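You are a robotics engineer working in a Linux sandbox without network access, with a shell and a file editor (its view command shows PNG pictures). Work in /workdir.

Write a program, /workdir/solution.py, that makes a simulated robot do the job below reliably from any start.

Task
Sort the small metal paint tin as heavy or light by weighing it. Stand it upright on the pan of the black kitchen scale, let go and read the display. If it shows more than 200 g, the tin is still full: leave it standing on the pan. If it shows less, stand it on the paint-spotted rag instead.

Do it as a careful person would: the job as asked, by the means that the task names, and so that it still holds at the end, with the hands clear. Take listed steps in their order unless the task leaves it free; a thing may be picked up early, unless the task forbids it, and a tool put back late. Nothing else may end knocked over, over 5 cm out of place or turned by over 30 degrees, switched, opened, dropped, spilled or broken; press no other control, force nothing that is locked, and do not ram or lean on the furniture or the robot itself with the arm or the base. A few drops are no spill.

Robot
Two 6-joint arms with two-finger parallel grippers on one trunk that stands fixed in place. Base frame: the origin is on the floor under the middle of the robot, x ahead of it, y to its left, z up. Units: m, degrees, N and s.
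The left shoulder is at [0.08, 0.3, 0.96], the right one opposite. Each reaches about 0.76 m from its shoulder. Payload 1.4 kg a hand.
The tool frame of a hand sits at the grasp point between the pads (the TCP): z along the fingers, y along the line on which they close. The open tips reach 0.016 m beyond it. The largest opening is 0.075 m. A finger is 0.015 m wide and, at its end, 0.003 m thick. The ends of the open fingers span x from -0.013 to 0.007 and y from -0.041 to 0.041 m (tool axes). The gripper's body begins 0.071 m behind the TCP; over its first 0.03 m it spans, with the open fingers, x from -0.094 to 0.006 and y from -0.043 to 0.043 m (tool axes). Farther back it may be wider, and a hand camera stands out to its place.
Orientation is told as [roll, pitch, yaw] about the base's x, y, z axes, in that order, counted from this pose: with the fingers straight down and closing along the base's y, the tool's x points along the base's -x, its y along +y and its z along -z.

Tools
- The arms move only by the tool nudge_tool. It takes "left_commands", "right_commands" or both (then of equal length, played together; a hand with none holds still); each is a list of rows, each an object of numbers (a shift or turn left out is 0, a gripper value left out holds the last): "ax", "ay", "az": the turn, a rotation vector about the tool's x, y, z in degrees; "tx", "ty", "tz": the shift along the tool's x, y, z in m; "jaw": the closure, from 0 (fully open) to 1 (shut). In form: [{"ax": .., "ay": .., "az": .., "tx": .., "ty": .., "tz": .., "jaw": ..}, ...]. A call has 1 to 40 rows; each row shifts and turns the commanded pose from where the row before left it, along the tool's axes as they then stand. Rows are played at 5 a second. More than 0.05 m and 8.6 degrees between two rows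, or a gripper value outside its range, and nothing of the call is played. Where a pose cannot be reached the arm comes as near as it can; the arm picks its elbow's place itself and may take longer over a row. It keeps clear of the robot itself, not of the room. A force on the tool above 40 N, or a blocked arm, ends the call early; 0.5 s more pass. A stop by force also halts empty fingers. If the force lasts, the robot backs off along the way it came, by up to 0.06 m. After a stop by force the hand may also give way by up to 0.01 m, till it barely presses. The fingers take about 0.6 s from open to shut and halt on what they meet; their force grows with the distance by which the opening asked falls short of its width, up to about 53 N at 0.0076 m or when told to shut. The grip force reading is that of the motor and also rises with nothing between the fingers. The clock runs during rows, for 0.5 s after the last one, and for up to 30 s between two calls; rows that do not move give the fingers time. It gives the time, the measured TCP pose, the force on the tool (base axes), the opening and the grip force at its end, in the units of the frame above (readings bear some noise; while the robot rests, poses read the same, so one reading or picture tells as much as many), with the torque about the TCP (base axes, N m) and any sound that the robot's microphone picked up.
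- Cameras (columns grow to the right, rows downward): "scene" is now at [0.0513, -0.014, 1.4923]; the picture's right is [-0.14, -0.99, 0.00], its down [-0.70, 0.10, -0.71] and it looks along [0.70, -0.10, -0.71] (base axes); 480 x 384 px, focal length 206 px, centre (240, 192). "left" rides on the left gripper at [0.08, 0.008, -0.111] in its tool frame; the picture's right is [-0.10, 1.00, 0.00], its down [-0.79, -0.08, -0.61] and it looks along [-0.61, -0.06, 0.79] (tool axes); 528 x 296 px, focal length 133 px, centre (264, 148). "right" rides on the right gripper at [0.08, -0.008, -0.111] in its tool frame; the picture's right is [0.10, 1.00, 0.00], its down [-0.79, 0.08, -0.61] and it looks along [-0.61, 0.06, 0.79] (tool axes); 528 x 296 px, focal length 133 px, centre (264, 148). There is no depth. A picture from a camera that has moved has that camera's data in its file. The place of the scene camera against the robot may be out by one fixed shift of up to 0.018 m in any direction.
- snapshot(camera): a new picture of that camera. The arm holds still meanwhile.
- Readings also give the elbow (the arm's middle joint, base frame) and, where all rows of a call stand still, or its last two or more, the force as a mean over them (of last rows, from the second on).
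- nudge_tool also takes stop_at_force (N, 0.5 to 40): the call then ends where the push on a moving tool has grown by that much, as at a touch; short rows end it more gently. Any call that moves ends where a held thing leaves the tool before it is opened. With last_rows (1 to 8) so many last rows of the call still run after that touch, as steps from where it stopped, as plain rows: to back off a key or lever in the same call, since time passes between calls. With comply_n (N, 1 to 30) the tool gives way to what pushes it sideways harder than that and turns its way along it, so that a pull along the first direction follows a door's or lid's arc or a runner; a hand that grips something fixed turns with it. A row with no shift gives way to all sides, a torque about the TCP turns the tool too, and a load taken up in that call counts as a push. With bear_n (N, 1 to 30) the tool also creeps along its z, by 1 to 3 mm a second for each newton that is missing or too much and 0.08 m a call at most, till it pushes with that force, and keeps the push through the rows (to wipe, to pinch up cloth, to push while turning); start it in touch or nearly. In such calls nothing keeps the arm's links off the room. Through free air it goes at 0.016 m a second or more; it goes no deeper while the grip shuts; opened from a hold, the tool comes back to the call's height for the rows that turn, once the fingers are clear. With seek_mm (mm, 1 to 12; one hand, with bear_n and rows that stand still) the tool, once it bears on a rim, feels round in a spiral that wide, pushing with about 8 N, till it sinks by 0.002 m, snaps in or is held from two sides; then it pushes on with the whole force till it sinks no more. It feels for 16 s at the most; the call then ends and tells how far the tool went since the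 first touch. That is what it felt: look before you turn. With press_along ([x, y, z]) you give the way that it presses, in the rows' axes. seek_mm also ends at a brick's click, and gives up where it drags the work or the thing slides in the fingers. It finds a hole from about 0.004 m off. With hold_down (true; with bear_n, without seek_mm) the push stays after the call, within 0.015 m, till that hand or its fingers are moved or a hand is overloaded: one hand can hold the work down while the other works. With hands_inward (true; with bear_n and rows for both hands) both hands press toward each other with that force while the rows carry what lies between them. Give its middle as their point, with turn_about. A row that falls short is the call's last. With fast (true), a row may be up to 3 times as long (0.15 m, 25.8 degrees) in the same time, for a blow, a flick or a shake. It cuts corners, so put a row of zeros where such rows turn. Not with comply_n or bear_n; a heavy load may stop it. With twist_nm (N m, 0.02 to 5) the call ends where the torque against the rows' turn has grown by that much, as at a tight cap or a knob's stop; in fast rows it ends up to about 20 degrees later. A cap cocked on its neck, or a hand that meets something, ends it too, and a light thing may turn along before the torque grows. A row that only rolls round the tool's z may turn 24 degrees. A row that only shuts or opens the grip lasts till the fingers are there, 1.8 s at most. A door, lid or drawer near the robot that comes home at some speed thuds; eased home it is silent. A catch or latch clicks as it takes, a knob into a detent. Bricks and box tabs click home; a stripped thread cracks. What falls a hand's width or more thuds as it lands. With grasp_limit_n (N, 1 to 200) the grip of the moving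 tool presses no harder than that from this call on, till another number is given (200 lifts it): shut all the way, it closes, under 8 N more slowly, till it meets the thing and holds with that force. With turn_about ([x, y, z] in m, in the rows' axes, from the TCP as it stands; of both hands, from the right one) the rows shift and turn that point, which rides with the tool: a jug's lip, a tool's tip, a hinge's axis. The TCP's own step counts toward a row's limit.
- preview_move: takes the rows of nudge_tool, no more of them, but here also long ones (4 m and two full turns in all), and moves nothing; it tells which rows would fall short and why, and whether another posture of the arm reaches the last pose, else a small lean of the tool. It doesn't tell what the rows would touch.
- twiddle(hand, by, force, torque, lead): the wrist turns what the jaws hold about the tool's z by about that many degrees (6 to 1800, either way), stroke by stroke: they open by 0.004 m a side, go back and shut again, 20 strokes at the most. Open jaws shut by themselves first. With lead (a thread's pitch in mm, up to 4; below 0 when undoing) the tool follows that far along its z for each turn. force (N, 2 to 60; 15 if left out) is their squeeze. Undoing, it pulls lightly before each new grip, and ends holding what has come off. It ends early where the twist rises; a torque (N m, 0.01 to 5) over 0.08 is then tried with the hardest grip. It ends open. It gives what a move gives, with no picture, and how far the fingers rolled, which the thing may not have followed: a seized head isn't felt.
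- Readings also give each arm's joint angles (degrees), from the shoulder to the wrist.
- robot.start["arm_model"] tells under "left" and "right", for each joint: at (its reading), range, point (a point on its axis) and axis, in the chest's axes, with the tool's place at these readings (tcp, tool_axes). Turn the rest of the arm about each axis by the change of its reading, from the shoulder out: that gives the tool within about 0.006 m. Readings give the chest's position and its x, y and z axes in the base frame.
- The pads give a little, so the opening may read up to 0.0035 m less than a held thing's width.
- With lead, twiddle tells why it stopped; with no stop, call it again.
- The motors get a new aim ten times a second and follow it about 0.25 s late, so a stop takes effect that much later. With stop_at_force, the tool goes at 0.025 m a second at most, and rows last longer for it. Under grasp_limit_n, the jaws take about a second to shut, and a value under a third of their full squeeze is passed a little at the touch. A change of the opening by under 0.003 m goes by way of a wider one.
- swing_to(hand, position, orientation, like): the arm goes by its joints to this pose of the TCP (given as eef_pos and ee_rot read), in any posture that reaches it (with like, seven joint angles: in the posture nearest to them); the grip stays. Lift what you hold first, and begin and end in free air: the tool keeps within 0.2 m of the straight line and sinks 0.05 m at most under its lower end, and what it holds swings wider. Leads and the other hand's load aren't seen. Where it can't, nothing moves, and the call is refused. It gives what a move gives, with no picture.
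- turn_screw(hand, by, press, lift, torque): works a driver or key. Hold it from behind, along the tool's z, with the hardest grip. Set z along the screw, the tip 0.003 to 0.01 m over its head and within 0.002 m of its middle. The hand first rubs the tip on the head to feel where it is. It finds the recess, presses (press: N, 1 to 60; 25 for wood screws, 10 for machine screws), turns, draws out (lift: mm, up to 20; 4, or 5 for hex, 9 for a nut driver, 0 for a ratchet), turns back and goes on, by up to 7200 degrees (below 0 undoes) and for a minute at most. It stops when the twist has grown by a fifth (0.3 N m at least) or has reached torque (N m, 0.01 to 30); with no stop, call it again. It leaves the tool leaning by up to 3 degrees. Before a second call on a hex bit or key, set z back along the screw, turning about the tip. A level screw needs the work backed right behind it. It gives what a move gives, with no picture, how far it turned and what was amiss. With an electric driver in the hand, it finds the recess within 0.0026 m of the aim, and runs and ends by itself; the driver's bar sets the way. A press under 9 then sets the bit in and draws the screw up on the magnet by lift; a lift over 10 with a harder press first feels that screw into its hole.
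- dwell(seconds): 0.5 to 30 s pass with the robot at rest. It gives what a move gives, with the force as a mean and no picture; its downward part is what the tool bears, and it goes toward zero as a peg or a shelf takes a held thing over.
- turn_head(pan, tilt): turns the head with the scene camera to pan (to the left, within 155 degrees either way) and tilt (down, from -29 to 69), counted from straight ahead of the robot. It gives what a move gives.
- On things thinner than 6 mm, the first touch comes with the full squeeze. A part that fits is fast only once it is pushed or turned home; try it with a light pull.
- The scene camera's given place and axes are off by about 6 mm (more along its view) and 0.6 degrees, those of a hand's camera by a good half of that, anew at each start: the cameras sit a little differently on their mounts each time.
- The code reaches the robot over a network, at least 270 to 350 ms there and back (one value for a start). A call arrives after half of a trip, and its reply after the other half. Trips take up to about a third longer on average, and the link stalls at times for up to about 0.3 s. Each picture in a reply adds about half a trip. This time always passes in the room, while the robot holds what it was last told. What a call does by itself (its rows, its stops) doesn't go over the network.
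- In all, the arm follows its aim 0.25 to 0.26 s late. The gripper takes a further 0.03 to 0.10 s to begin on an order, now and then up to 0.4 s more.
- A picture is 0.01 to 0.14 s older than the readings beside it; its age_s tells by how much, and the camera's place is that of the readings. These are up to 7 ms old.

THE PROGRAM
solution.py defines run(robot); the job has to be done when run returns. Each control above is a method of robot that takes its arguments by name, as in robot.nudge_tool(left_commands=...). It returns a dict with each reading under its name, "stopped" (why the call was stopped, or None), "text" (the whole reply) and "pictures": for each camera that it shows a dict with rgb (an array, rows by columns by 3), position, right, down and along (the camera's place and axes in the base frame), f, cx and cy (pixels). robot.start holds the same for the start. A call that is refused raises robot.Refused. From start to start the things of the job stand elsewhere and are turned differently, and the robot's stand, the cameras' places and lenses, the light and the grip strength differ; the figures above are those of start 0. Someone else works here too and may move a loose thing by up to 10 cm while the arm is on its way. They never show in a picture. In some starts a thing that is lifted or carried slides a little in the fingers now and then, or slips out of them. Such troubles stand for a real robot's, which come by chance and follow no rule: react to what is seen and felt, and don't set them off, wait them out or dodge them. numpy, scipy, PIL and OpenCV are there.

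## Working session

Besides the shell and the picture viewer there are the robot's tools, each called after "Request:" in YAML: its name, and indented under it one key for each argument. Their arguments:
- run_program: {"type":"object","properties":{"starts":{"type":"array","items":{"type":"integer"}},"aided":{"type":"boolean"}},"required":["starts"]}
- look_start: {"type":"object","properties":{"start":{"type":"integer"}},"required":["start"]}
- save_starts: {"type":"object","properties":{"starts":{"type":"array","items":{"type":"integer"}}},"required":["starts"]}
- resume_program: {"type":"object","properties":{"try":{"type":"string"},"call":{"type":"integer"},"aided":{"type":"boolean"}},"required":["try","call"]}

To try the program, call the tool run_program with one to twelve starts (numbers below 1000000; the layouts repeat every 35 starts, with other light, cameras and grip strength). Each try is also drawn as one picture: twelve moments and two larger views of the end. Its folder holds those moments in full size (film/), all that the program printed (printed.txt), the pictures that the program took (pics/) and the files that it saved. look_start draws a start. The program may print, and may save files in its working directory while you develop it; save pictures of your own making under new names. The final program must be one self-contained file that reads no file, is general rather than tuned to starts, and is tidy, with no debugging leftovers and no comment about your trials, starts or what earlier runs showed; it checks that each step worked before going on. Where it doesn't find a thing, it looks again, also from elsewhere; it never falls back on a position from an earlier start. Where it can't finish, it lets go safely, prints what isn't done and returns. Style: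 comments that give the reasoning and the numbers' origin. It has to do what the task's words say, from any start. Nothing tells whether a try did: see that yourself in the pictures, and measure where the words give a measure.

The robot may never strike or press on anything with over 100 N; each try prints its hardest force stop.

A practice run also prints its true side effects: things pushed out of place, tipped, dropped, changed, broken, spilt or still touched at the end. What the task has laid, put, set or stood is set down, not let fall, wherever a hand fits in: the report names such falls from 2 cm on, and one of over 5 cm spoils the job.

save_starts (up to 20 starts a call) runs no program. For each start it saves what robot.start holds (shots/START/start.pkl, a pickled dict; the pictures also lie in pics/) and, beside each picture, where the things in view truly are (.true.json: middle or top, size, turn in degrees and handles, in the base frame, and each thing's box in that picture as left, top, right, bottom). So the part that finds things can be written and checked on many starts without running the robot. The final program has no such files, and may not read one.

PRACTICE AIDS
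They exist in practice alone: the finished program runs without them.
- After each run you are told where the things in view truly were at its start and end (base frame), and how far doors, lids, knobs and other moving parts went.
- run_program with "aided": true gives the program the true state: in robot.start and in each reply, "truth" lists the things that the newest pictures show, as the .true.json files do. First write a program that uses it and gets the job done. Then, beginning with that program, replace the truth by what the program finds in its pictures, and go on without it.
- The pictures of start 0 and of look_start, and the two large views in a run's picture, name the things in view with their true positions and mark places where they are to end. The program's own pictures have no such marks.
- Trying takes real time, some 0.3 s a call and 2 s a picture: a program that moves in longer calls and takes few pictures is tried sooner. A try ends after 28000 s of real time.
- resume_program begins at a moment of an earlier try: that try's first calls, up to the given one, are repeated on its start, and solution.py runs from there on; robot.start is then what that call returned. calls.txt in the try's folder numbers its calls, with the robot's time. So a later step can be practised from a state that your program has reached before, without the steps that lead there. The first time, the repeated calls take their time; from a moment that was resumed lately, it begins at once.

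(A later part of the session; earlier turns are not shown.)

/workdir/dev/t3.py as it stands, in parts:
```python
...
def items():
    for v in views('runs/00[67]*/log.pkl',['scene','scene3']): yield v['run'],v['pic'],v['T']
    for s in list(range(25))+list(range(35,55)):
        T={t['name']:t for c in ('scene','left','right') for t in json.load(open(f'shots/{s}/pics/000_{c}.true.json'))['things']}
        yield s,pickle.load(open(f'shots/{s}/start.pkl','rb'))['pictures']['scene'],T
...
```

```bash
cd /workdir && cat dev/p2.py
```

```text
# ------------------------------------------------------------------ the display

# Pen strokes of plain bold numerals: each pair of figures is a point, x 0..6 and y 0..9 downward.
NUMERALS = ["30 51 63 66 58 39 18 06 03 11 30", "02 30 39|09 69", "02 11 30 51 62 54 17 09 69",
            "02 11 30 51 62 53 34 55 67 58 39 18 07", "59 50 40 06 07 67",
            "60 10 04 33 54 66 58 39 18 07", "61 40 20 11 03 06 18 39 58 66 54 33 14 05",
            "00 60 61 35 29", "34 13 02 11 30 51 62 53 34 15 07 18 39 58 67 55 34",
            "08 29 49 58 66 63 51 30 11 03 15 36 55 64"]
CELL = (24, 30)     # a numeral's pitch and height in pixels, in the display's proportions


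def numeral_picture(strokes):
    big = np.zeros((CELL[1] * 8, CELL[0] * 8), "u1")
    for stroke in strokes.split("|"):
        points = np.array([[int(x), int(y)] for x, y in stroke.split()]) * [20, 22] + [36, 21]
        cv2.polylines(big, [points.astype("i4")], False, 255, 42)
    return cv2.GaussianBlur(cv2.resize(big, CELL, interpolation=cv2.INTER_AREA).astype("f4"), (0, 0), 1.2)


def display_ink(view, scale):
    """The display seen square on at 2 pixels a millimetre, 0 for ground and 1 for ink; None
    where it isn't wholly in view."""
    def frames(poses):
        return (scale.top + DISPLAY_X * scale.axes[:, 0] + poses[:, :3],
                Rotation.from_rotvec(poses[:, 3:]).as_matrix() @ scale.axes)

    pose, _ = climb(lambda poses: -edge_score(view, *frames(poses), DISPLAY_HALF, 0, 1.2),
                    np.zeros(6), np.array([0.002] * 3 + [0.015] * 3), 10)
    middle, axes = (part[0] for part in frames(pose[None]))
    x, y = np.meshgrid(*(np.arange(half, -half, -0.0005) for half in DISPLAY_HALF - 0.0012), indexing="ij")
    pixels = view.pixel(middle + np.dstack([x, y]) @ axes[:, :2].T)
    if view.sample(pixels)[..., 2].min() < 0.99:
        return None
    grey = view.sample(pixels, view.rgb).mean(2) + 1
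    ground = cv2.blur(cv2.morphologyEx(grey, cv2.MORPH_CLOSE, np.ones((17, 17), "u1")), (9, 9))
    ink = np.maximum(1 - grey / ground, 0)
    return ink / max(np.percentile(ink, 98), 0.1)


def read_grams(view, scale):
    """The number in front of the display's "g", or None where it isn't clearly legible."""
    ink = display_ink(view, scale)
    if ink is None:
        return None
    columns = np.flatnonzero((ink > 0.55).sum(0) >= 3)
    if len(columns) < 20:
        return None
    space = np.argmax(np.diff(columns))             # the widest gap parts number and unit
    left, right = columns[0], columns[space] + 1
    rows = np.flatnonzero((ink[:, left:right] > 0.55).sum(1) >= 3)
    if len(rows) < 12:
        return None
    zoom = CELL[1] / (rows[-1] + 1 - rows[0])
    count = max(1, round((right - left) * zoom / CELL[0] + 0.12))      # 0.12: the side bearings
    ink = cv2.resize(ink, None, fx=zoom, fy=zoom)
    patterns = [numeral_picture(strokes) for strokes in NUMERALS]
    grams = 0
    for place in range(count):
        middle = ((left + right) / 2 * zoom + (place - (count - 1) / 2) * CELL[0],
                  (rows[0] + rows[-1] + 1) / 2 * zoom)
        cell = cv2.getRectSubPix(ink, (CELL[0] + 5, CELL[1] + 4), (middle[0] - 0.5, middle[1] - 0.5))
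        likeness = [cv2.matchTemplate(cell, pattern, cv2.TM_CCOEFF_NORMED).max() for pattern in patterns]
        if max(likeness) < 0.6:
            return None
        grams = 10 * grams + int(np.argmax(likeness))
    return grams


# ------------------------------------------------------------------ the rag and the bare counter

def counter_grid(middle, span, step):
    x, y = np.meshgrid(*(np.arange(m - s, m + s + 1e-6, step) for m, s in zip(middle, span)), indexing="ij")
    return np.dstack([x, y, np.full_like(x, COUNTER_Z)])


def spot_rag(view):
    """Middle and axes of the rag in the head camera's picture, and its score: a square that is
    greyer than the wood round it and has spots of colour. The painted sheets are half its size."""
    patch = counter_grid((0, 0), (0.08, 0.08), 0.01)[..., :2].reshape(-1, 2)

    def squares(poses):
        middle = np.c_[poses[:, :2], np.full(len(poses), COUNTER_Z)]
        return middle, Rotation.from_rotvec(poses[:, 2:] * UP).as_matrix()

    def score(poses, width):
        middle, axes = squares(poses)
        inside = view.sample(view.pixel(middle[:, None] + patch @ axes[:, :, :2].transpose(0, 2, 1)))
        even = np.exp(-(inside[..., 0].std(1) / 0.3) ** 2)     # paint spots, not dark things
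        spotted = np.tanh(inside[..., 1].std(1) / 0.08) * even
        return spotted * edge_score(view, middle, axes, (RAG_HALF, RAG_HALF), 0, width, warmth=True)

    pose, value = search(score, np.array([0.75, 0, 0]), np.array([0.25, 0.6, np.pi / 4]),
                         np.array([0.015, 0.015, 0.1]), (5, 2), 4)
    return (*(part[0] for part in squares(pose[None])), value)


def bare_spots(view):
    """Places with nothing but wood for 5.5 cm around: the tin's radius and 2 cm of doubt."""
    grid = counter_grid(WORK_MIDDLE, WORK_SPAN, 0.005)
    seen = view.sample(view.pixel(grid))
    wood = (np.abs(seen - np.median(seen, axis=(0, 1))) < [0.5, 0.22, 0.01]).all(2)
    room = 0.005 * cv2.distanceTransform(np.pad(wood, 1).astype("u1"), cv2.DIST_L2, 5)[1:-1, 1:-1]
    return grid[::3, ::3][room[::3, ::3] > 0.055]


# ------------------------------------------------------------------ the arm

JOINTS = [0, 1, 3, 4, 5, 6]     # the readings list a third joint that this arm doesn't have
# Degrees by which each joint trails its command in free air (measured). Uncorrected, that is
# 1.5 cm of height between going up and going down.
FRICTION = np.array([0.13, 0.68, 0.5, 0.42, 0.17, 0.12])
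STIFFNESS = np.array([80, 80, 80, 10, 10, 10])      # N m per radian (measured): 1 N sinks the hand by 7 mm
FLIP = np.diag([-1.0, 1.0, -1.0])       # the tool's axes at roll = pitch = yaw = 0


class Arm:
    """One arm with its hand camera. A pose is (TCP, tool axes as columns), as the motors read it."""

    def __init__(self, robot, side):
        self.robot, self.side = robot, side
        start, model = robot.start, robot.start["arm_model"][side]
        chest, frame = np.array(start["chest position"]), np.array(start["chest axes"])
        self.zero = np.array(model["at"])[JOINTS]
        self.pivots = chest + np.array(model["point"])[JOINTS] @ frame
        self.hinges = unit(np.array(model["axis"])[JOINTS] @ frame)
        self.tool = (chest + model["tcp"] @ frame,
                     Rotation.from_matrix((model["tool_axes"] @ frame).T).as_matrix())
        self.base = self.pivots[0] * [1, 1, 0]
        upper, fore = np.diff(self.pivots[1:4], axis=0)
        self.length = np.linalg.norm(upper) + np.linalg.norm(fore)
        # The elbow stays bent by 12 degrees: straighter, it gains 3 mm and loses control.
        self.limits = np.array(model["range"])[JOINTS].T + [[2], [-2]]
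        self.limits[0, 2] = self.zero[2] - angle_between(unit(upper), unit(fore)) + 12

        self.shut, self.load = False, 0.0       # load: newtons that the commands allow for
        self.note(start)
        self.aim_at_rest()
        picture = start["pictures"][side]
        self.mount = (picture["position"] - self.tcp) @ self.axes
        self.mount_axes = np.array([picture[key] for key in ("right", "down", "along")]) @ self.axes
        self.shift = None               # of the camera on its mount; found at the first look
        self.offset = np.zeros(3)       # from a place as the head sees it to the same as this arm reads it

    # --- kinematics

    def forward(self, joints):
        position, axes = self.tool
        for pivot, hinge, angle in list(zip(self.pivots, self.hinges, np.radians(joints - self.zero)))[::-1]:
            rotation = turn(hinge * angle)
            position, axes = pivot + rotation @ (position - pivot), rotation @ axes
        return position, axes

    def solve(self, position, axes, near):
        """Joint angles that come nearest to a pose."""
        def miss(joints):
            there, turned = self.forward(joints)
            return 1e3 * np.r_[there - position, 0.3 * (turned - axes).ravel()]

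        near = np.clip(near, self.limits[0] + 0.01, self.limits[1] - 0.01)
        return least_squares(miss, near, bounds=self.limits, xtol=1e-6).x

    def leverage(self, joints):
        """Metres that the TCP rises per radian of each joint."""
        heights = [self.forward(joints + change)[0][2] for change in np.eye(7, 6) * np.degrees(1e-4)]
        return (np.array(heights[:6]) - heights[6]) / 1e-4

    def bracing(self, joints, load):
        """Degrees by which the commands must lead for the joints to bear a load."""
        return np.degrees(load * self.leverage(joints) / STIFFNESS)

    def outward(self, point):
        return unit((point - self.base) * [1, 1, 0])

    def swing_between(self, a, b):
        a, b = self.outward(a), self.outward(b)
        return np.arctan2(np.cross(a, b)[2], a @ b)

    def facing(self, point, tilt):
        """Tool axes for reaching straight out to a point, the fingers `tilt` degrees off plumb."""
        swing = self.swing_between(self.base + [1, 0, 0], point)
        return turn(swing * UP) @ turn([0, -np.radians(tilt), 0]) @ FLIP

    def reaches(self, position, axes):
        """Whether the wrist is within the arm's length less 8 mm, an elbow bend of 20 degrees."""
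        wrist = position + axes @ ((self.pivots[3] - self.tool[0]) @ self.tool[1])
        shoulder = (self.base + self.pivots[1, 2] * UP
                    + np.linalg.norm((self.pivots[1] - self.pivots[0])[:2]) * self.outward(position))
        return np.linalg.norm(wrist - shoulder) < self.length - 0.008

    # --- moving

    def note(self, reply):
        self.tcp = np.array(reply[self.side + "_eef_pos"])
        self.axes = Rotation.from_euler("xyz", reply[self.side + "_ee_rot"], degrees=True).as_matrix() @ FLIP
        self.joints = np.array(reply[self.side + "_joint angles"])[JOINTS]
        self.width = reply[self.side + "_grip_width"]

    def aim_at_rest(self):
        """At the start and after a stop the robot's commanded pose is the measured one."""
        self.aim, self.load = (self.tcp, self.axes), 0.0
        self.lead_joints = self.solve(self.tcp, self.axes, self.joints)

    def play(self, rows):
        reply = self.robot.nudge_tool(**{self.side + "_commands": rows})
        self.note(reply)
        if reply["stopped"] or "out of reach" in reply["text"]:
            self.aim_at_rest()
        if reply["stopped"]:
            raise Trouble(reply["stopped"])

    def command(self, joint_path):
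        """Play rows that put the commanded pose at these joint angles in turn."""
        rows = []
        for joints in joint_path:
            (position, axes), (there, turned) = self.aim, self.forward(joints)
            shift, rotation = (there - position) @ axes, np.degrees(turn_of(axes.T @ turned))
            rows.append(dict(zip(("tx", "ty", "tz", "ax", "ay", "az"), map(float, [*shift, *rotation]))))
            self.aim, self.lead_joints = (there, turned), joints
        self.play(rows + [{}])      # a still row lets the joints come to rest

    def move(self, position, axes, step=0.03, load=None):
        """Go to a pose, swinging round the shoulder and reaching in or out at an even rate, so
        that no joint turns back on the way. Each joint's command leads by its friction."""
        swing = self.swing_between(self.tcp, position)
        shift = self.base + turn(-swing * UP) @ (position - self.base) - self.tcp
        rotation = turn_of(turn(-swing * UP) @ axes @ self.axes.T)
        count = int(np.ceil(max(np.linalg.norm(position - self.tcp) / step, 1e-3,
                                np.degrees(abs(swing) + np.linalg.norm(rotation)) / 5)))
        first = joints = settled = self.solve(self.tcp, self.axes, self.joints)
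        lag = lead = self.lead_joints - first - self.bracing(first, self.load)
        self.load = self.load if load is None else load
        path = []
        for part in np.arange(1, count + 1) / count:
            swung = turn(part * swing * UP)
            joints = self.solve(self.base + swung @ (self.tcp + part * shift - self.base),
                                swung @ turn(part * rotation) @ self.axes, joints)
            way = np.sign(joints - settled) * (np.abs(joints - settled) > FRICTION / 4)
            # A joint that now sticks harder than usual needs that much lead for a short way.
            sticking = np.where(np.abs(joints - first) < 1.5, way * lag, 0)
            lead = np.where(way != 0, way * np.maximum(FRICTION, sticking), lead)
            settled = np.where(way != 0, joints, settled)
            path.append(settled + lead + self.bracing(settled, self.load))
        self.command(path)

    def sidestep(self, distance):
        """Go that far to the left by the first joint alone, which leaves the height as it is."""
        swung = turn(UP * distance / np.linalg.norm((self.tcp - self.base)[:2]))
        self.move(self.base + swung @ (self.tcp - self.base), swung @ self.axes)

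    def relax(self):
        """Stop pressing, so that the hand stays where it is when the fingers open."""
        self.load = 0.0
        self.command(np.linspace(self.lead_joints, self.solve(self.tcp, self.axes, self.joints), 5)[1:])

    def grip(self, shut):
        self.shut = shut
        self.play([{"jaw": float(shut)}])

    def holds(self):
        """The fingers are shut on something as wide as the tin; the pads give up to 3.5 mm."""
        return self.shut and 0.063 < self.width < 0.0735

    def drawn_in(self, toward):
        """A pose short of the counter's edge and above all that stands on it."""
        return self.base + 0.29 * self.outward(toward) + 1.03 * UP, self.facing(toward, 45)

    # --- looking

    def look(self):
        picture = self.robot.snapshot(camera=self.side)["pictures"][self.side]
        if self.shift is None:
            pictures = [self.robot.start["pictures"][self.side], picture]
            self.shift = camera_shift(pictures, self.mount, self.mount_axes)
        return View(picture, self.axes @ self.shift)


# ------------------------------------------------------------------ the job

# The hand reaches farther the nearer to level it is, but its camera, which hangs under the
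# wrist, then comes closer to the counter. So the least tilt that reaches is taken.
TILTS = range(45, 64, 3)
CARRY_Z = COUNTER_Z + 0.041     # the tin's foot clears the scale by 2 cm and is never 5 cm up
SURE_TIN, SURE_SCALE, SURE_RAG = 2.75, 0.62, 0.4    # between the scores of the things and of look-alikes

Plan = namedtuple("Plan", "arm tilt goal")


def grip_pose(arm, tin, tilt):
    """The pose that holds a tin 6 mm behind the pads' middle, and high enough up to keep the
    camera's lens 3.6 cm above what the tin stands on."""
    axes = arm.facing(tin.foot, tilt)
    lean = (tin.axis @ axes[:, 1]) * axes[:, 1]
    axes = turn(np.cross(UP, lean)) @ axes          # the pads lie flat on the tin's sides
    height = max(0.050, 0.036 - (axes @ (arm.mount + [0, 0, 0.006]))[2])
    return tin.foot + height * tin.axis + 0.006 * axes[:, 2], axes


def plan_move(arms, foot, goal, slack, scale):
    """The arm and tilt that take the tin from foot to goal, or None. The farther the arm must
    stretch, the more of the slack is used to bring the goal toward it."""
    for tilt in TILTS:
        for arm in arms:
            nearer = goal - slack * (tilt - TILTS[0]) / (TILTS[-1] - TILTS[0]) * arm.outward(goal)
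            carried = [np.r_[end[:2], CARRY_Z] + arm.offset for end in (foot, nearer)]
            if not all(arm.reaches(*grip_pose(arm, Tin(end, UP), tilt)) for end in carried):
                continue
            position, axes = grip_pose(arm, Tin(foot, UP), tilt)
            lens = position + axes @ arm.mount
            track = lens - np.linspace(0, 0.08, 5)[:, None] * arm.outward(foot)
            if gap_to_scale(track[:, :2], scale).min() > 0.04 or lens[2] > scale.top[2] + 0.0355:
                return Plan(arm, tilt, nearer)
    return None


class Job:
    def __init__(self, robot):
        self.robot = robot
        self.arms = [Arm(robot, side) for side in ("right", "left")]
        self.head = None

    # --- the head's view

    def head_view(self, direction=(5, 45)):
        if direction != self.head:
            self.robot.turn_head(pan=direction[0], tilt=direction[1])
            self.head = direction
        return View(self.robot.snapshot(camera="scene")["pictures"]["scene"])

    def survey(self):
        """Find scale and tin with the arms drawn in; if need be from other angles, with the arms
        swung aside."""
        for aside, direction in ((0, (5, 45)), (0.5, (20, 50)), (0.5, (-15, 38))):
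            for arm in self.arms:
                self.park(arm, aside)
            view = self.head_view(direction)
            scale, sure = spot_scale(view)
            if sure > SURE_SCALE:
                tin, sure = spot_tin(view, scale)
                if sure > SURE_TIN:
                    return view, tin, scale
        raise Trouble("the scale and an upright tin are not both in sight")

    # --- getting clear

    def park(self, arm, aside=0.0):
        """Bring the empty hand back by the way it came: out from round the tin, up, in, aside."""
        if arm.shut:
            arm.grip(False)
        out = arm.outward(arm.tcp)
        if (arm.tcp - arm.base) @ out > 0.38 and arm.tcp[2] < 1.0:
            arm.move(arm.tcp - 0.05 * out + 0.012 * UP, arm.axes, 0.01)
            arm.move(np.r_[(arm.tcp - 0.04 * out)[:2], 1.03], arm.facing(arm.tcp, 45))
        for pose in (arm.drawn_in(arm.tcp), arm.drawn_in(arm.base + [1, aside * np.sign(arm.base[1]), 0])):
            if np.linalg.norm(pose[0] - arm.tcp) > 0.025:
                arm.move(*pose)

    # --- taking the tin

    def see_tin(self, arm, guess, span=(0.02, 0.02, 0.02), lean=0.06):
        tin, sure = fit_tin(arm.look(), guess, span, lean)
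        trace("tin", arm, tin, sure)
        if sure < SURE_TIN:
            raise Trouble("the hand camera doesn't see the tin where it was")
        return tin

    def line_up(self, arm, tin, tilt, back):
        """Bring the open fingers to `back` short of the grip. They are only 5 mm wider than the
        tin, so sideways this goes on till the picture shows less than 1.2 mm of error."""
        for attempt in range(8):
            position, axes = grip_pose(arm, tin, tilt)
            out = arm.outward(tin.foot)
            error = position - back * out - arm.tcp
            left = error @ np.cross(UP, out)
            if attempt == 0 or abs(error[2]) > 0.004:
                arm.move(position - back * out, axes, 0.015)
            elif abs(left) > 0.0012:
                arm.sidestep(left)
            else:
                return tin
            seen = self.see_tin(arm, tin)
            if np.linalg.norm(seen.foot - tin.foot) > 0.025:
                raise Trouble("the tin has moved")
            tin = seen
        if abs(left) > 0.003 or abs(error[2]) > 0.008:
            raise Trouble("the fingers don't line up with the tin")
        return tin

    def take(self, arm, tin, tilt):
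        """Slide the fingers round the tin and shut them. Gives the tin as it is then held."""
        for back in (0.07, 0.032):
            tin = self.line_up(arm, tin, tilt, back)
        for _ in range(3):
            out = arm.outward(arm.tcp)
            error = grip_pose(arm, tin, tilt)[0] - arm.tcp
            if error @ out < 0.005:
                break
            arm.move(arm.tcp + (error @ out) * out + error[2] * UP, arm.axes, 0.006)
            tin = self.see_tin(arm, tin)
        else:
            raise Trouble("the fingers don't get round the tin")
        arm.grip(True)
        if not arm.holds():
            raise Trouble(f"the fingers shut to {arm.width:.3f} m, which is not the tin")
        return self.see_tin(arm, tin)

    # --- carrying and setting down

    def bring(self, arm, position, axes, step):
        """Move with the tin, and make good the height, which the load spoils most."""
        for _ in range(3):
            arm.move(position, axes, step)
            if not arm.holds():
                raise Trouble("the tin has left the fingers")
            if abs(arm.tcp[2] - position[2]) < 0.005:
                return

    def set_down(self, arm, height):
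        """Lower the tin till it stands, expected at this height of the TCP, and let go. The force
        reading is too noisy for that; but the hand stops sinking while its command goes on."""
        position, axes = arm.tcp.copy(), arm.axes
        position[2] = min(position[2] - 0.004, height + 0.004)
        while True:
            arm.move(position, axes, 0.004)
            trace("down", arm, position, height)
            if arm.tcp[2] - position[2] > 0.008:
                break
            if position[2] < height - 0.03:
                raise Trouble("the tin finds nothing to stand on")
            position[2] -= 0.006
        arm.relax()
        arm.grip(False)

    def transfer(self, tin, scale, plan, goal, slack):
        """Take the tin and stand it at the goal; both as the head saw them."""
        arm = plan.arm
        expected = Tin(tin.foot + arm.offset, UP)
        arm.move(*arm.drawn_in(expected.foot))
        arm.move(expected.foot - 0.13 * arm.outward(expected.foot) + 0.15 * UP, arm.facing(expected.foot, 45))
        seen = self.see_tin(arm, expected, (0.13, 0.13, 0.035))
        trace("head", self.head_view(), scale)
        if np.linalg.norm((seen.foot - expected.foot)[:2]) > 0.045:
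            raise Trouble("the tin has moved")
        arm.offset = seen.foot - tin.foot
        plan = plan_move([arm], tin.foot, goal, slack, scale)
        trace("plan", plan, arm.offset)
        if plan is None:
            raise Trouble("the way is longer than it looked")
        held = self.take(arm, seen, plan.tilt)
        arm.offset = held.foot - tin.foot

        position, axes = arm.tcp + (CARRY_Z - tin.foot[2]) * UP, arm.axes
        arm.move(position, axes, 0.01, load=LIMIT_G * 0.00981)
        trace("lifted", arm, arm.look())
        arm.load += (position[2] - arm.tcp[2]) / (arm.leverage(arm.joints) ** 2 / STIFFNESS).sum()
        self.bring(arm, position, axes, 0.01)
        trace("lifted", arm, arm.look())
        swung = turn(arm.swing_between(held.foot, plan.goal + arm.offset) * UP)
        reach = swung @ (position - (CARRY_Z - tin.foot[2]) * UP - held.foot)
        final = plan.goal + arm.offset + reach
        self.bring(arm, np.r_[final[:2], position[2]], swung @ axes, 0.02)
        self.see_tin(arm, Tin(arm.tcp - reach, swung @ held.axis), (0.01, 0.01, 0.02), 0.12)
        trace("head", self.head_view(), scale)
        self.set_down(arm, final[2])
        return Tin(arm.tcp - reach, UP)

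    def move_tin(self, view, tin, scale, goal, slack):
        """One leg of the tin's way to the goal. Gives the arm and the tin as it reads it if that
        is all, or None if the tin was only put where the other arm can take it over."""
        plan = plan_move(self.arms, tin.foot, goal, slack, scale)
        if plan:
            return plan.arm, self.transfer(tin, scale, plan, goal, slack)
        legs = [(plan_move(self.arms, tin.foot, spot, 0, scale), plan_move(self.arms, spot, goal, slack, scale))
                for spot in bare_spots(view)]
        legs = [(first, second) for first, second in legs if first and second]
        if not legs:
            raise Trouble("no arm reaches that far")
        first, _ = min(legs, key=lambda leg: leg[0].tilt + leg[1].tilt
                       + 10 * np.linalg.norm(leg[0].goal - tin.foot))
        self.transfer(tin, scale, first, first.goal, 0)
        return None

    # --- weighing

    def read_scale(self, arm, tin, scale):
        """Back off, check that the tin stands on the pan, and read the display till two pictures
        from different places agree."""
        out, readings = arm.outward(tin.foot), []
        arm.move(arm.tcp - 0.05 * out + 0.012 * UP, arm.axes, 0.01)
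        scale = Scale(scale.top + arm.offset, scale.axes)
        for back, up, tilt in ((0.08, 0.08, 45), (0.10, 0.07, 42), (0.07, 0.065, 45), (0.12, 0.10, 40)):
            arm.move(tin.foot - back * out + up * UP, arm.facing(tin.foot, tilt), 0.015)
            view = arm.look()
            seen_scale, sure_scale = fit_scale(view, scale, (0.04, 0.04, 0.015))
            seen_tin, sure_tin = fit_tin(view, tin, (0.03, 0.03, 0.02))
            place = (seen_tin.foot - pan_of(seen_scale)) @ seen_scale.axes
            grams = read_grams(view, seen_scale)
            trace("read", sure_scale, sure_tin, place, grams)
            if sure_scale < SURE_SCALE or sure_tin < SURE_TIN:
                continue
            if np.abs(place[:2]).max() > PAN_HALF - TIN_RADIUS:
                raise Trouble("the tin overhangs the pan")
            if grams and grams in readings:
                return grams
            readings.append(grams)
        raise Trouble(f"the display gives no clear weight: {readings}")

    def weigh(self):
        view, tin, scale = self.survey()
        arrived = self.move_tin(view, tin, scale, pan_of(scale), 0.024)
        return arrived and self.read_scale(*arrived, scale)

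    def let_go(self):
        for arm in self.arms:
            if arm.holds():
                self.set_down(arm, arm.tcp[2] - 0.03)

    def sort(self):
        grams = None
        for _ in range(6):
            try:
                grams = self.weigh()
            except Trouble as trouble:
                print("Once more:", trouble)
                self.let_go()
            if grams:
                break
        print("The tin weighs", grams)
        self.survey()


def run(robot):
    Job(robot).sort()
```

```bash
cd /workdir && cat dev/trace.py dev/proxy.py dev/data.py dev/lag.py
```

```text
def trace(tag,*a):
    np.set_printoptions(precision=1,suppress=True,linewidth=200)
    T={}
    for n,kw,r in _LOG:
        for t in (r.get('truth') or []) if isinstance(r,dict) else []: T[t['name']]=t
    tt=T.get('small enamel tin'); true=(' true %s %s'%(tt['centre'],tt['tilt'])) if tt else ''
    if tag=='tin':
        arm,tin,sure=a; o=arm.outward(arm.tcp); B=np.array([o,np.cross(UP,o),UP])
        s='%s rel %s ax %s %.2f z %.4f w %.4f'%(arm.side[0],B@(tin.foot-arm.tcp)*1e3,np.degrees(B@tin.axis)[:2],sure,arm.tcp[2],arm.width)+true
    elif tag=='down': arm,p,h=a; s='z %.4f cmd %.4f exp %.4f xy %s'%(arm.tcp[2],p[2],h,(arm.tcp-p)[:2]*1e3)
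    elif tag=='plan': s='%s off %s'%(a[0] and (a[0].arm.side,a[0].tilt,a[0].goal*1e3),a[1]*1e3)
    elif tag=='head':
        sc,v=spot_scale(a[0]); t,w=spot_tin(a[0],sc); s='scale %.2f d %s tin %.2f %s'%(v,(sc.top-a[1].top)*1e3,w,t.foot*1e3)
    elif tag=='lifted': s='z %.4f load %.2f'%(a[0].tcp[2],a[0].load)+true
    elif tag=='read': s='sc %.2f tin %.2f %s %s'%(a[0],a[1],a[2]*1e3,a[3])+true+str(T.get('kitchen scale pan',{}).get('top'))
    else: s=str(a)
    ck=[r['clock'] for n,kw,r in _LOG if isinstance(r,dict) and r.get('clock') is not None][-1]
    print('%3d %5.1f'%(len(_LOG)-1,ck),tag,s,file=open('notes.txt','a'))


# ---------------- development harness (never part of the final program) ----------------
import pickle as _pickle, builtins as _b, traceback as _tb
_LOG=[]
class _Proxy:
    def __init__(s,robot): s._r=robot; s.start=robot.start; s.Refused=robot.Refused; _LOG.append(('start',{},robot.start))
    def __getattr__(s,name):
        def call(**kw):
            import sys
            fr=sys._getframe(1); st=[]
            while fr and len(st)<5: st.append(fr.f_code.co_name); fr=fr.f_back
            r=getattr(s._r,name)(**kw); _LOG.append((name,dict(kw,_stack=st),r)); return r
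        return call
_run=run
def run(robot):
    try: _run(_Proxy(robot))
    finally: _pickle.dump(_LOG,open('calls.pkl','wb'))
import pickle,glob,sys,numpy as np,cv2
sys.path.insert(0,'/workdir/dev')
from base import rot_of
from ov import proj,poly,circle
def views(pattern,tags):
    for f in sorted(glob.glob(pattern),key=lambda s:(s.split('_start')[0],int(s.split('start')[1].split('/')[0]))):
        L=pickle.load(open(f,'rb')); T={}
        for tag,r in L:
            for t in r.get('truth',[]): T[t['name']]=t
            if r.get('left_eef_pos') is not None: last=r
            if tag in tags:
                for c,p in r.get('pictures',{}).items():
                    yield dict(run=f.split('/')[-2],tag=tag,cam=c,pic=p,T=dict(T),last=last)
def grid(ims,cols,out):
    h=max(i.shape[0] for i in ims); w=max(i.shape[1] for i in ims)
    ims=[cv2.copyMakeBorder(i,0,h-i.shape[0],0,w-i.shape[1],0) for i in ims]
    while len(ims)%cols: ims.append(np.zeros_like(ims[0]))
    cv2.imwrite(out,np.vstack([np.hstack(ims[i:i+cols]) for i in range(0,len(ims),cols)]))
import pickle,sys,numpy as np
sys.path.insert(0,'/workdir/dev')
import sol as S
np.set_printoptions(precision=2,suppress=True,linewidth=220,sign=' ')
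def replay(path):
    L=pickle.load(open(path+'/calls.pkl','rb'))
    class Rb: start=L[0][2]
    A={s:S.Arm(Rb,s) for s in ('left','right')}
    for i,(n,kw,r) in enumerate(L):
        for side,a in A.items():
            rows=kw.get(side+'_commands')
            if not rows: continue
            p,R=a.aim; q0=a.solve(a.tcp,a.axes,a.joints); c0=a.solve(p,R,q0)
            for w in rows:
                p=p+R@[w.get('tx',0),w.get('ty',0),w.get('tz',0)]; R=R@S.turn(np.radians([w.get('ax',0),w.get('ay',0),w.get('az',0)]))
                if 'jaw' in w: a.shut=w['jaw']>.5
            a.note(r); a.aim=p,R; q1=a.solve(a.tcp,a.axes,a.joints); c1=a.solve(p,R,q1)
            yield dict(i=i,a=a,dc=c1-c0,dq=q1-q0,lag=c1-q1,q=q1,e=a.tcp-p,hold=a.holds(),stack=kw['_stack'],r=r,n=len(rows))
            if r['stopped'] or 'out of reach' in r['text']: a.aim_at_rest()
if __name__=='__main__':
    for f in sys.argv[1:]:
        print(f)
        for d in replay(f):
            k=[s for s in d['stack'] if s in('line_up','take','bring','set_down')]
            if k: print('%2d'%d['i'],k[0][:5].ljust(5),'H' if d['hold'] else ' ','dc',d['dc'][:5],'dq',d['dq'][:5],'lag',d['lag'][:5],'ez %.0f'%(d['e'][2]*1e3),d['r'][d['a'].side+'_wrist_force'][2])
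```

```bash
cd /workdir && ls runs/011_start15 runs/011_start15/* | head -80; cat runs/011_start15/notes.txt; cat runs/011_start15/calls.txt | cut -c1-150 | head -60
```

```text
runs/011_start15/calls.pkl
runs/011_start15/calls.txt
runs/011_start15/film.png
runs/011_start15/notes.txt
runs/011_start15/printed.txt
runs/011_start15/solution.py

runs/011_start15:
calls.pkl
calls.txt
film
film.png
notes.txt
pics
printed.txt
solution.py

runs/011_start15/film:
00_0s.png
01_7s.png
02_14s.png
03_20s.png
04_27s.png
05_39s.png
06_45s.png
07_53s.png
08_60s.png
09_74s.png
10_80s.png
11_81s.png

runs/011_start15/pics:
000_left.json
000_left.png
000_right.json
000_right.png
000_scene.json
000_scene.png
005_scene.json
005_scene.png
009_left.json
009_left.png
010_scene.json
010_scene.png
012_left.json
012_left.png
015_left.json
015_left.png
017_left.json
017_left.png
020_left.json
020_left.png
022_left.json
022_left.png
025_left.json
025_left.png
027_left.json
027_left.png
030_left.json
030_left.png
032_left.json
032_left.png
035_left.json
035_left.png
036_scene.json
036_scene.png
046_left.json
046_left.png
049_left.json
049_left.png
051_left.json
051_left.png
058_scene.json
058_scene.png
  7  13.5 tin l rel [ 135.2   17.  -125.7] ax [-3.2 -3.6] 4.37 z 1.0190 w 0.0749 true [0.625, 0.234, 0.905] 0
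  8  13.5 head scale 1.09 d [ 0.1 -0.1  0. ] tin 3.20 [630.7 215.3 870. ]
  8  13.5 plan ('left', 60, array([672.1,  22.5, 888. ])) off [ 8.8 16.8 23.3]
 10  20.2 tin l rel [ 54.4   2.3 -50.6] ax [-3.5 -1.4] 3.47 z 0.9447 w 0.0749 true [0.625, 0.234, 0.905] 0
 12  22.7 tin l rel [ 32.2  -1.3 -55.5] ax [-2.2 -2.4] 3.60 z 0.9471 w 0.0749 true [0.625, 0.234, 0.905] 0
 14  25.0 tin l rel [ 28.1  -0.  -53.9] ax [ 0.7 -2.5] 3.70 z 0.9441 w 0.0749 true [0.625, 0.234, 0.905] 0
 16  27.3 tin l rel [ 27.2   0.1 -52.7] ax [ 1.7 -2.7] 3.68 z 0.9430 w 0.0749 true [0.625, 0.234, 0.905] 0
 18  29.6 tin l rel [ 27.    1.4 -51.8] ax [ 0.5 -2.2] 3.91 z 0.9423 w 0.0749 true [0.625, 0.234, 0.905] 0
 20  33.0 tin l rel [ -5.7   1.8 -53. ] ax [-0.6 -1.3] 3.61 z 0.9415 w 0.0749 true [0.625, 0.234, 0.905] 0
 22  35.7 tin l rel [ -5.6   2.  -52.7] ax [-0.8 -1.2] 3.52 z 0.9413 w 0.0701 true [0.625, 0.234, 0.906] 0
 24  39.0 lifted z 0.9714 load 1.96 true [0.621, 0.235, 0.933] 2
 26  40.9 lifted z 0.9826 load 3.13 true [0.626, 0.235, 0.944] 0
 28  44.9 tin l rel [ -5.1   0.5 -51.8] ax [-0.8 -1.3] 3.54 z 0.9848 w 0.0701 true [0.671, 0.048, 0.947] 0
 29  44.9 head scale 0.82 d [0.3 0.3 0. ] tin 2.37 [689.   29.7 888. ]
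 30  51.1 down z 0.9644 cmd 0.9633 exp 0.9593 xy [ 4.  -4.1]
 31  52.8 down z 0.9642 cmd 0.9573 exp 0.9593 xy [2.6 0. ]
 32  54.7 down z 0.9625 cmd 0.9513 exp 0.9593 xy [ 2.6 -2.1]
 37  61.7 read sc 0.89 tin 3.59 [-18.7  20.3   4.8] 314 true [0.674, 0.046, 0.923] 0[0.688, 0.031, 0.888]
 39  65.5 read sc 0.83 tin 3.43 [-15.4  22.7   2.4] None true [0.674, 0.046, 0.923] 0[0.688, 0.031, 0.888]
 41  69.1 read sc 0.86 tin 3.48 [-14.3  19.6  -2.4] 314 true [0.674, 0.046, 0.923] 0[0.688, 0.031, 0.888]
1 2.8 s nudge_tool
2 5.7 s nudge_tool
3 7.2 s turn_head
4 7.5 s snapshot
5 11.3 s nudge_tool
6 13.5 s nudge_tool
7 13.9 s snapshot
8 15.3 s snapshot
9 20.2 s nudge_tool
10 20.5 s snapshot
11 22.7 s nudge_tool
12 23.0 s snapshot
13 25.0 s nudge_tool
14 25.3 s snapshot
15 27.3 s nudge_tool
16 27.6 s snapshot
17 29.6 s nudge_tool
18 30.0 s snapshot
19 33.0 s nudge_tool
20 33.3 s snapshot
21 35.7 s nudge_tool
22 36.0 s snapshot
23 39.0 s nudge_tool
24 39.3 s snapshot
25 40.9 s nudge_tool
26 41.2 s snapshot
27 44.9 s nudge_tool
28 45.2 s snapshot
29 46.4 s snapshot
30 51.1 s nudge_tool
31 52.8 s nudge_tool
32 54.7 s nudge_tool
33 56.5 s nudge_tool
34 57.6 s nudge_tool
35 59.8 s nudge_tool
36 61.7 s nudge_tool
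37 62.0 s snapshot
38 65.5 s nudge_tool
39 65.9 s snapshot
40 69.1 s nudge_tool
41 69.6 s snapshot
42 73.7 s nudge_tool
43 75.1 s nudge_tool
44 77.9 s nudge_tool
45 80.0 s nudge_tool
46 80.4 s snapshot
```

View /workdir/runs/011_start15/film.png

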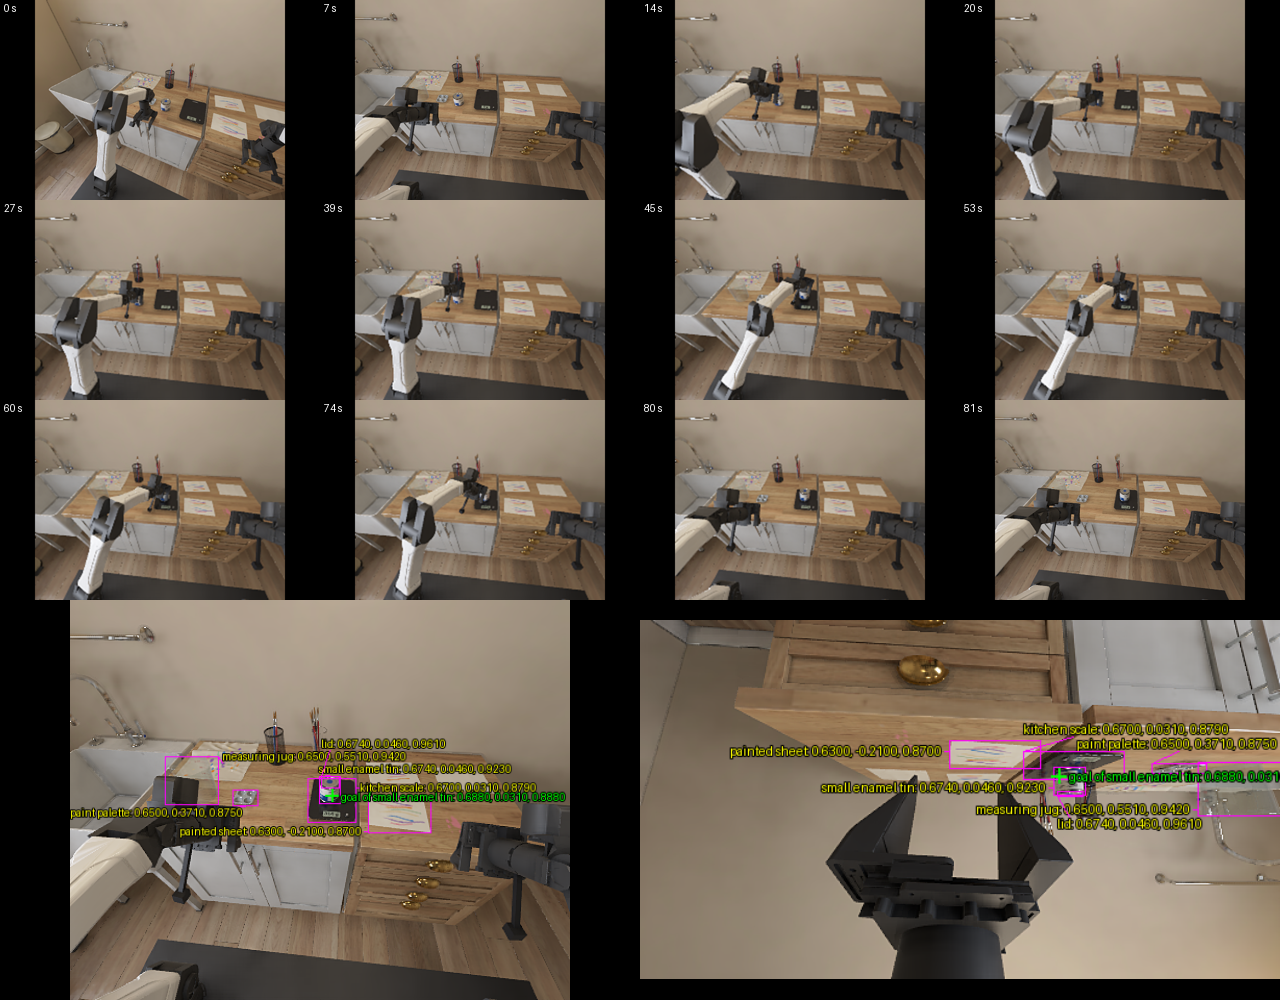

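```bash
cd /workdir && python - <<'E'
import json,glob
for s in list(range(25)):
    T={}
    for f in glob.glob(f'shots/{s}/**/*.true.json',recursive=True):
        d=json.load(open(f))
        d=d if isinstance(d,list) else d.get('things',d)
        for t in d: T[t['name']]=t
    if s==0: print(list(T), T.get('small enamel tin'))
    print(s, [ (k.split()[-1],(v.get('centre') or v.get('top'))[:2]) for k,v in T.items() if 'tin' in k.split()[-1] or 'pan' in k or 'rag' in k or 'goal' in k])
E
```

```text
['small enamel tin', 'kitchen scale pan', 'paint palette', 'kitchen scale tare button', 'measuring jug', 'lid', 'painted sheet', 'kitchen scale', 'left cupboard door', 'top drawer'] {'name': 'small enamel tin', 'centre': [0.535, 0.139, 0.905], 'size': [0.072, 0.072, 0.071], 'yaw': -119.0, 'tilt': 0, 'foot_top_z': [0.87, 0.941], 'box': [123, 188, 196, 254]}
0 [('tin', [0.535, 0.139]), ('pan', [0.584, -0.09])]
1 [('tin', [0.609, 0.094]), ('pan', [0.587, -0.14])]
2 [('tin', [0.678, 0.141]), ('pan', [0.637, -0.04])]
3 [('tin', [0.698, 0.101]), ('pan', [0.738, -0.128])]
4 [('tin', [0.507, 0.09]), ('pan', [0.688, -0.159])]
5 [('tin', [0.6, 0.185]), ('pan', [0.621, -0.04])]
6 [('tin', [0.608, -0.075]), ('pan', [0.688, -0.218])]
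7 [('tin', [0.553, 0.121]), ('pan', [0.573, -0.04])]
8 [('tin', [0.541, 0.055]), ('pan', [0.688, -0.104])]
9 [('tin', [0.679, 0.052]), ('pan', [0.688, -0.139])]
10 [('tin', [0.618, 0.1]), ('pan', [0.605, -0.14])]
11 [('tin', [0.578, 0.208]), ('pan', [0.688, 0.016])]
12 [('tin', [0.53, 0.062]), ('pan', [0.613, -0.09])]
13 [('tin', [0.593, 0.004]), ('pan', [0.688, -0.174])]
14 [('tin', [0.668, 0.06]), ('pan', [0.639, -0.09])]
15 [('tin', [0.625, 0.234]), ('pan', [0.688, 0.031])]
16 [('tin', [0.6, 0.11]), ('pan', [0.589, -0.04])]
17 [('tin', [0.747, 0.17]), ('pan', [0.695, -0.04])]
18 [('tin', [0.659, -0.016]), ('pan', [0.688, -0.191])]
19 [('tin', [0.624, 0.105]), ('pan', [0.688, -0.039])]
20 [('tin', [0.651, 0.127]), ('pan', [0.605, -0.09])]
21 [('tin', [0.571, 0.052]), ('pan', [0.622, -0.14])]
22 [('tin', [0.532, 0.089]), ('pan', [0.688, -0.09])]
23 [('tin', [0.529, 0.105]), ('pan', [0.688, -0.053])]
24 [('tin', [0.512, 0.148]), ('pan', [0.688, -0.097])]
```

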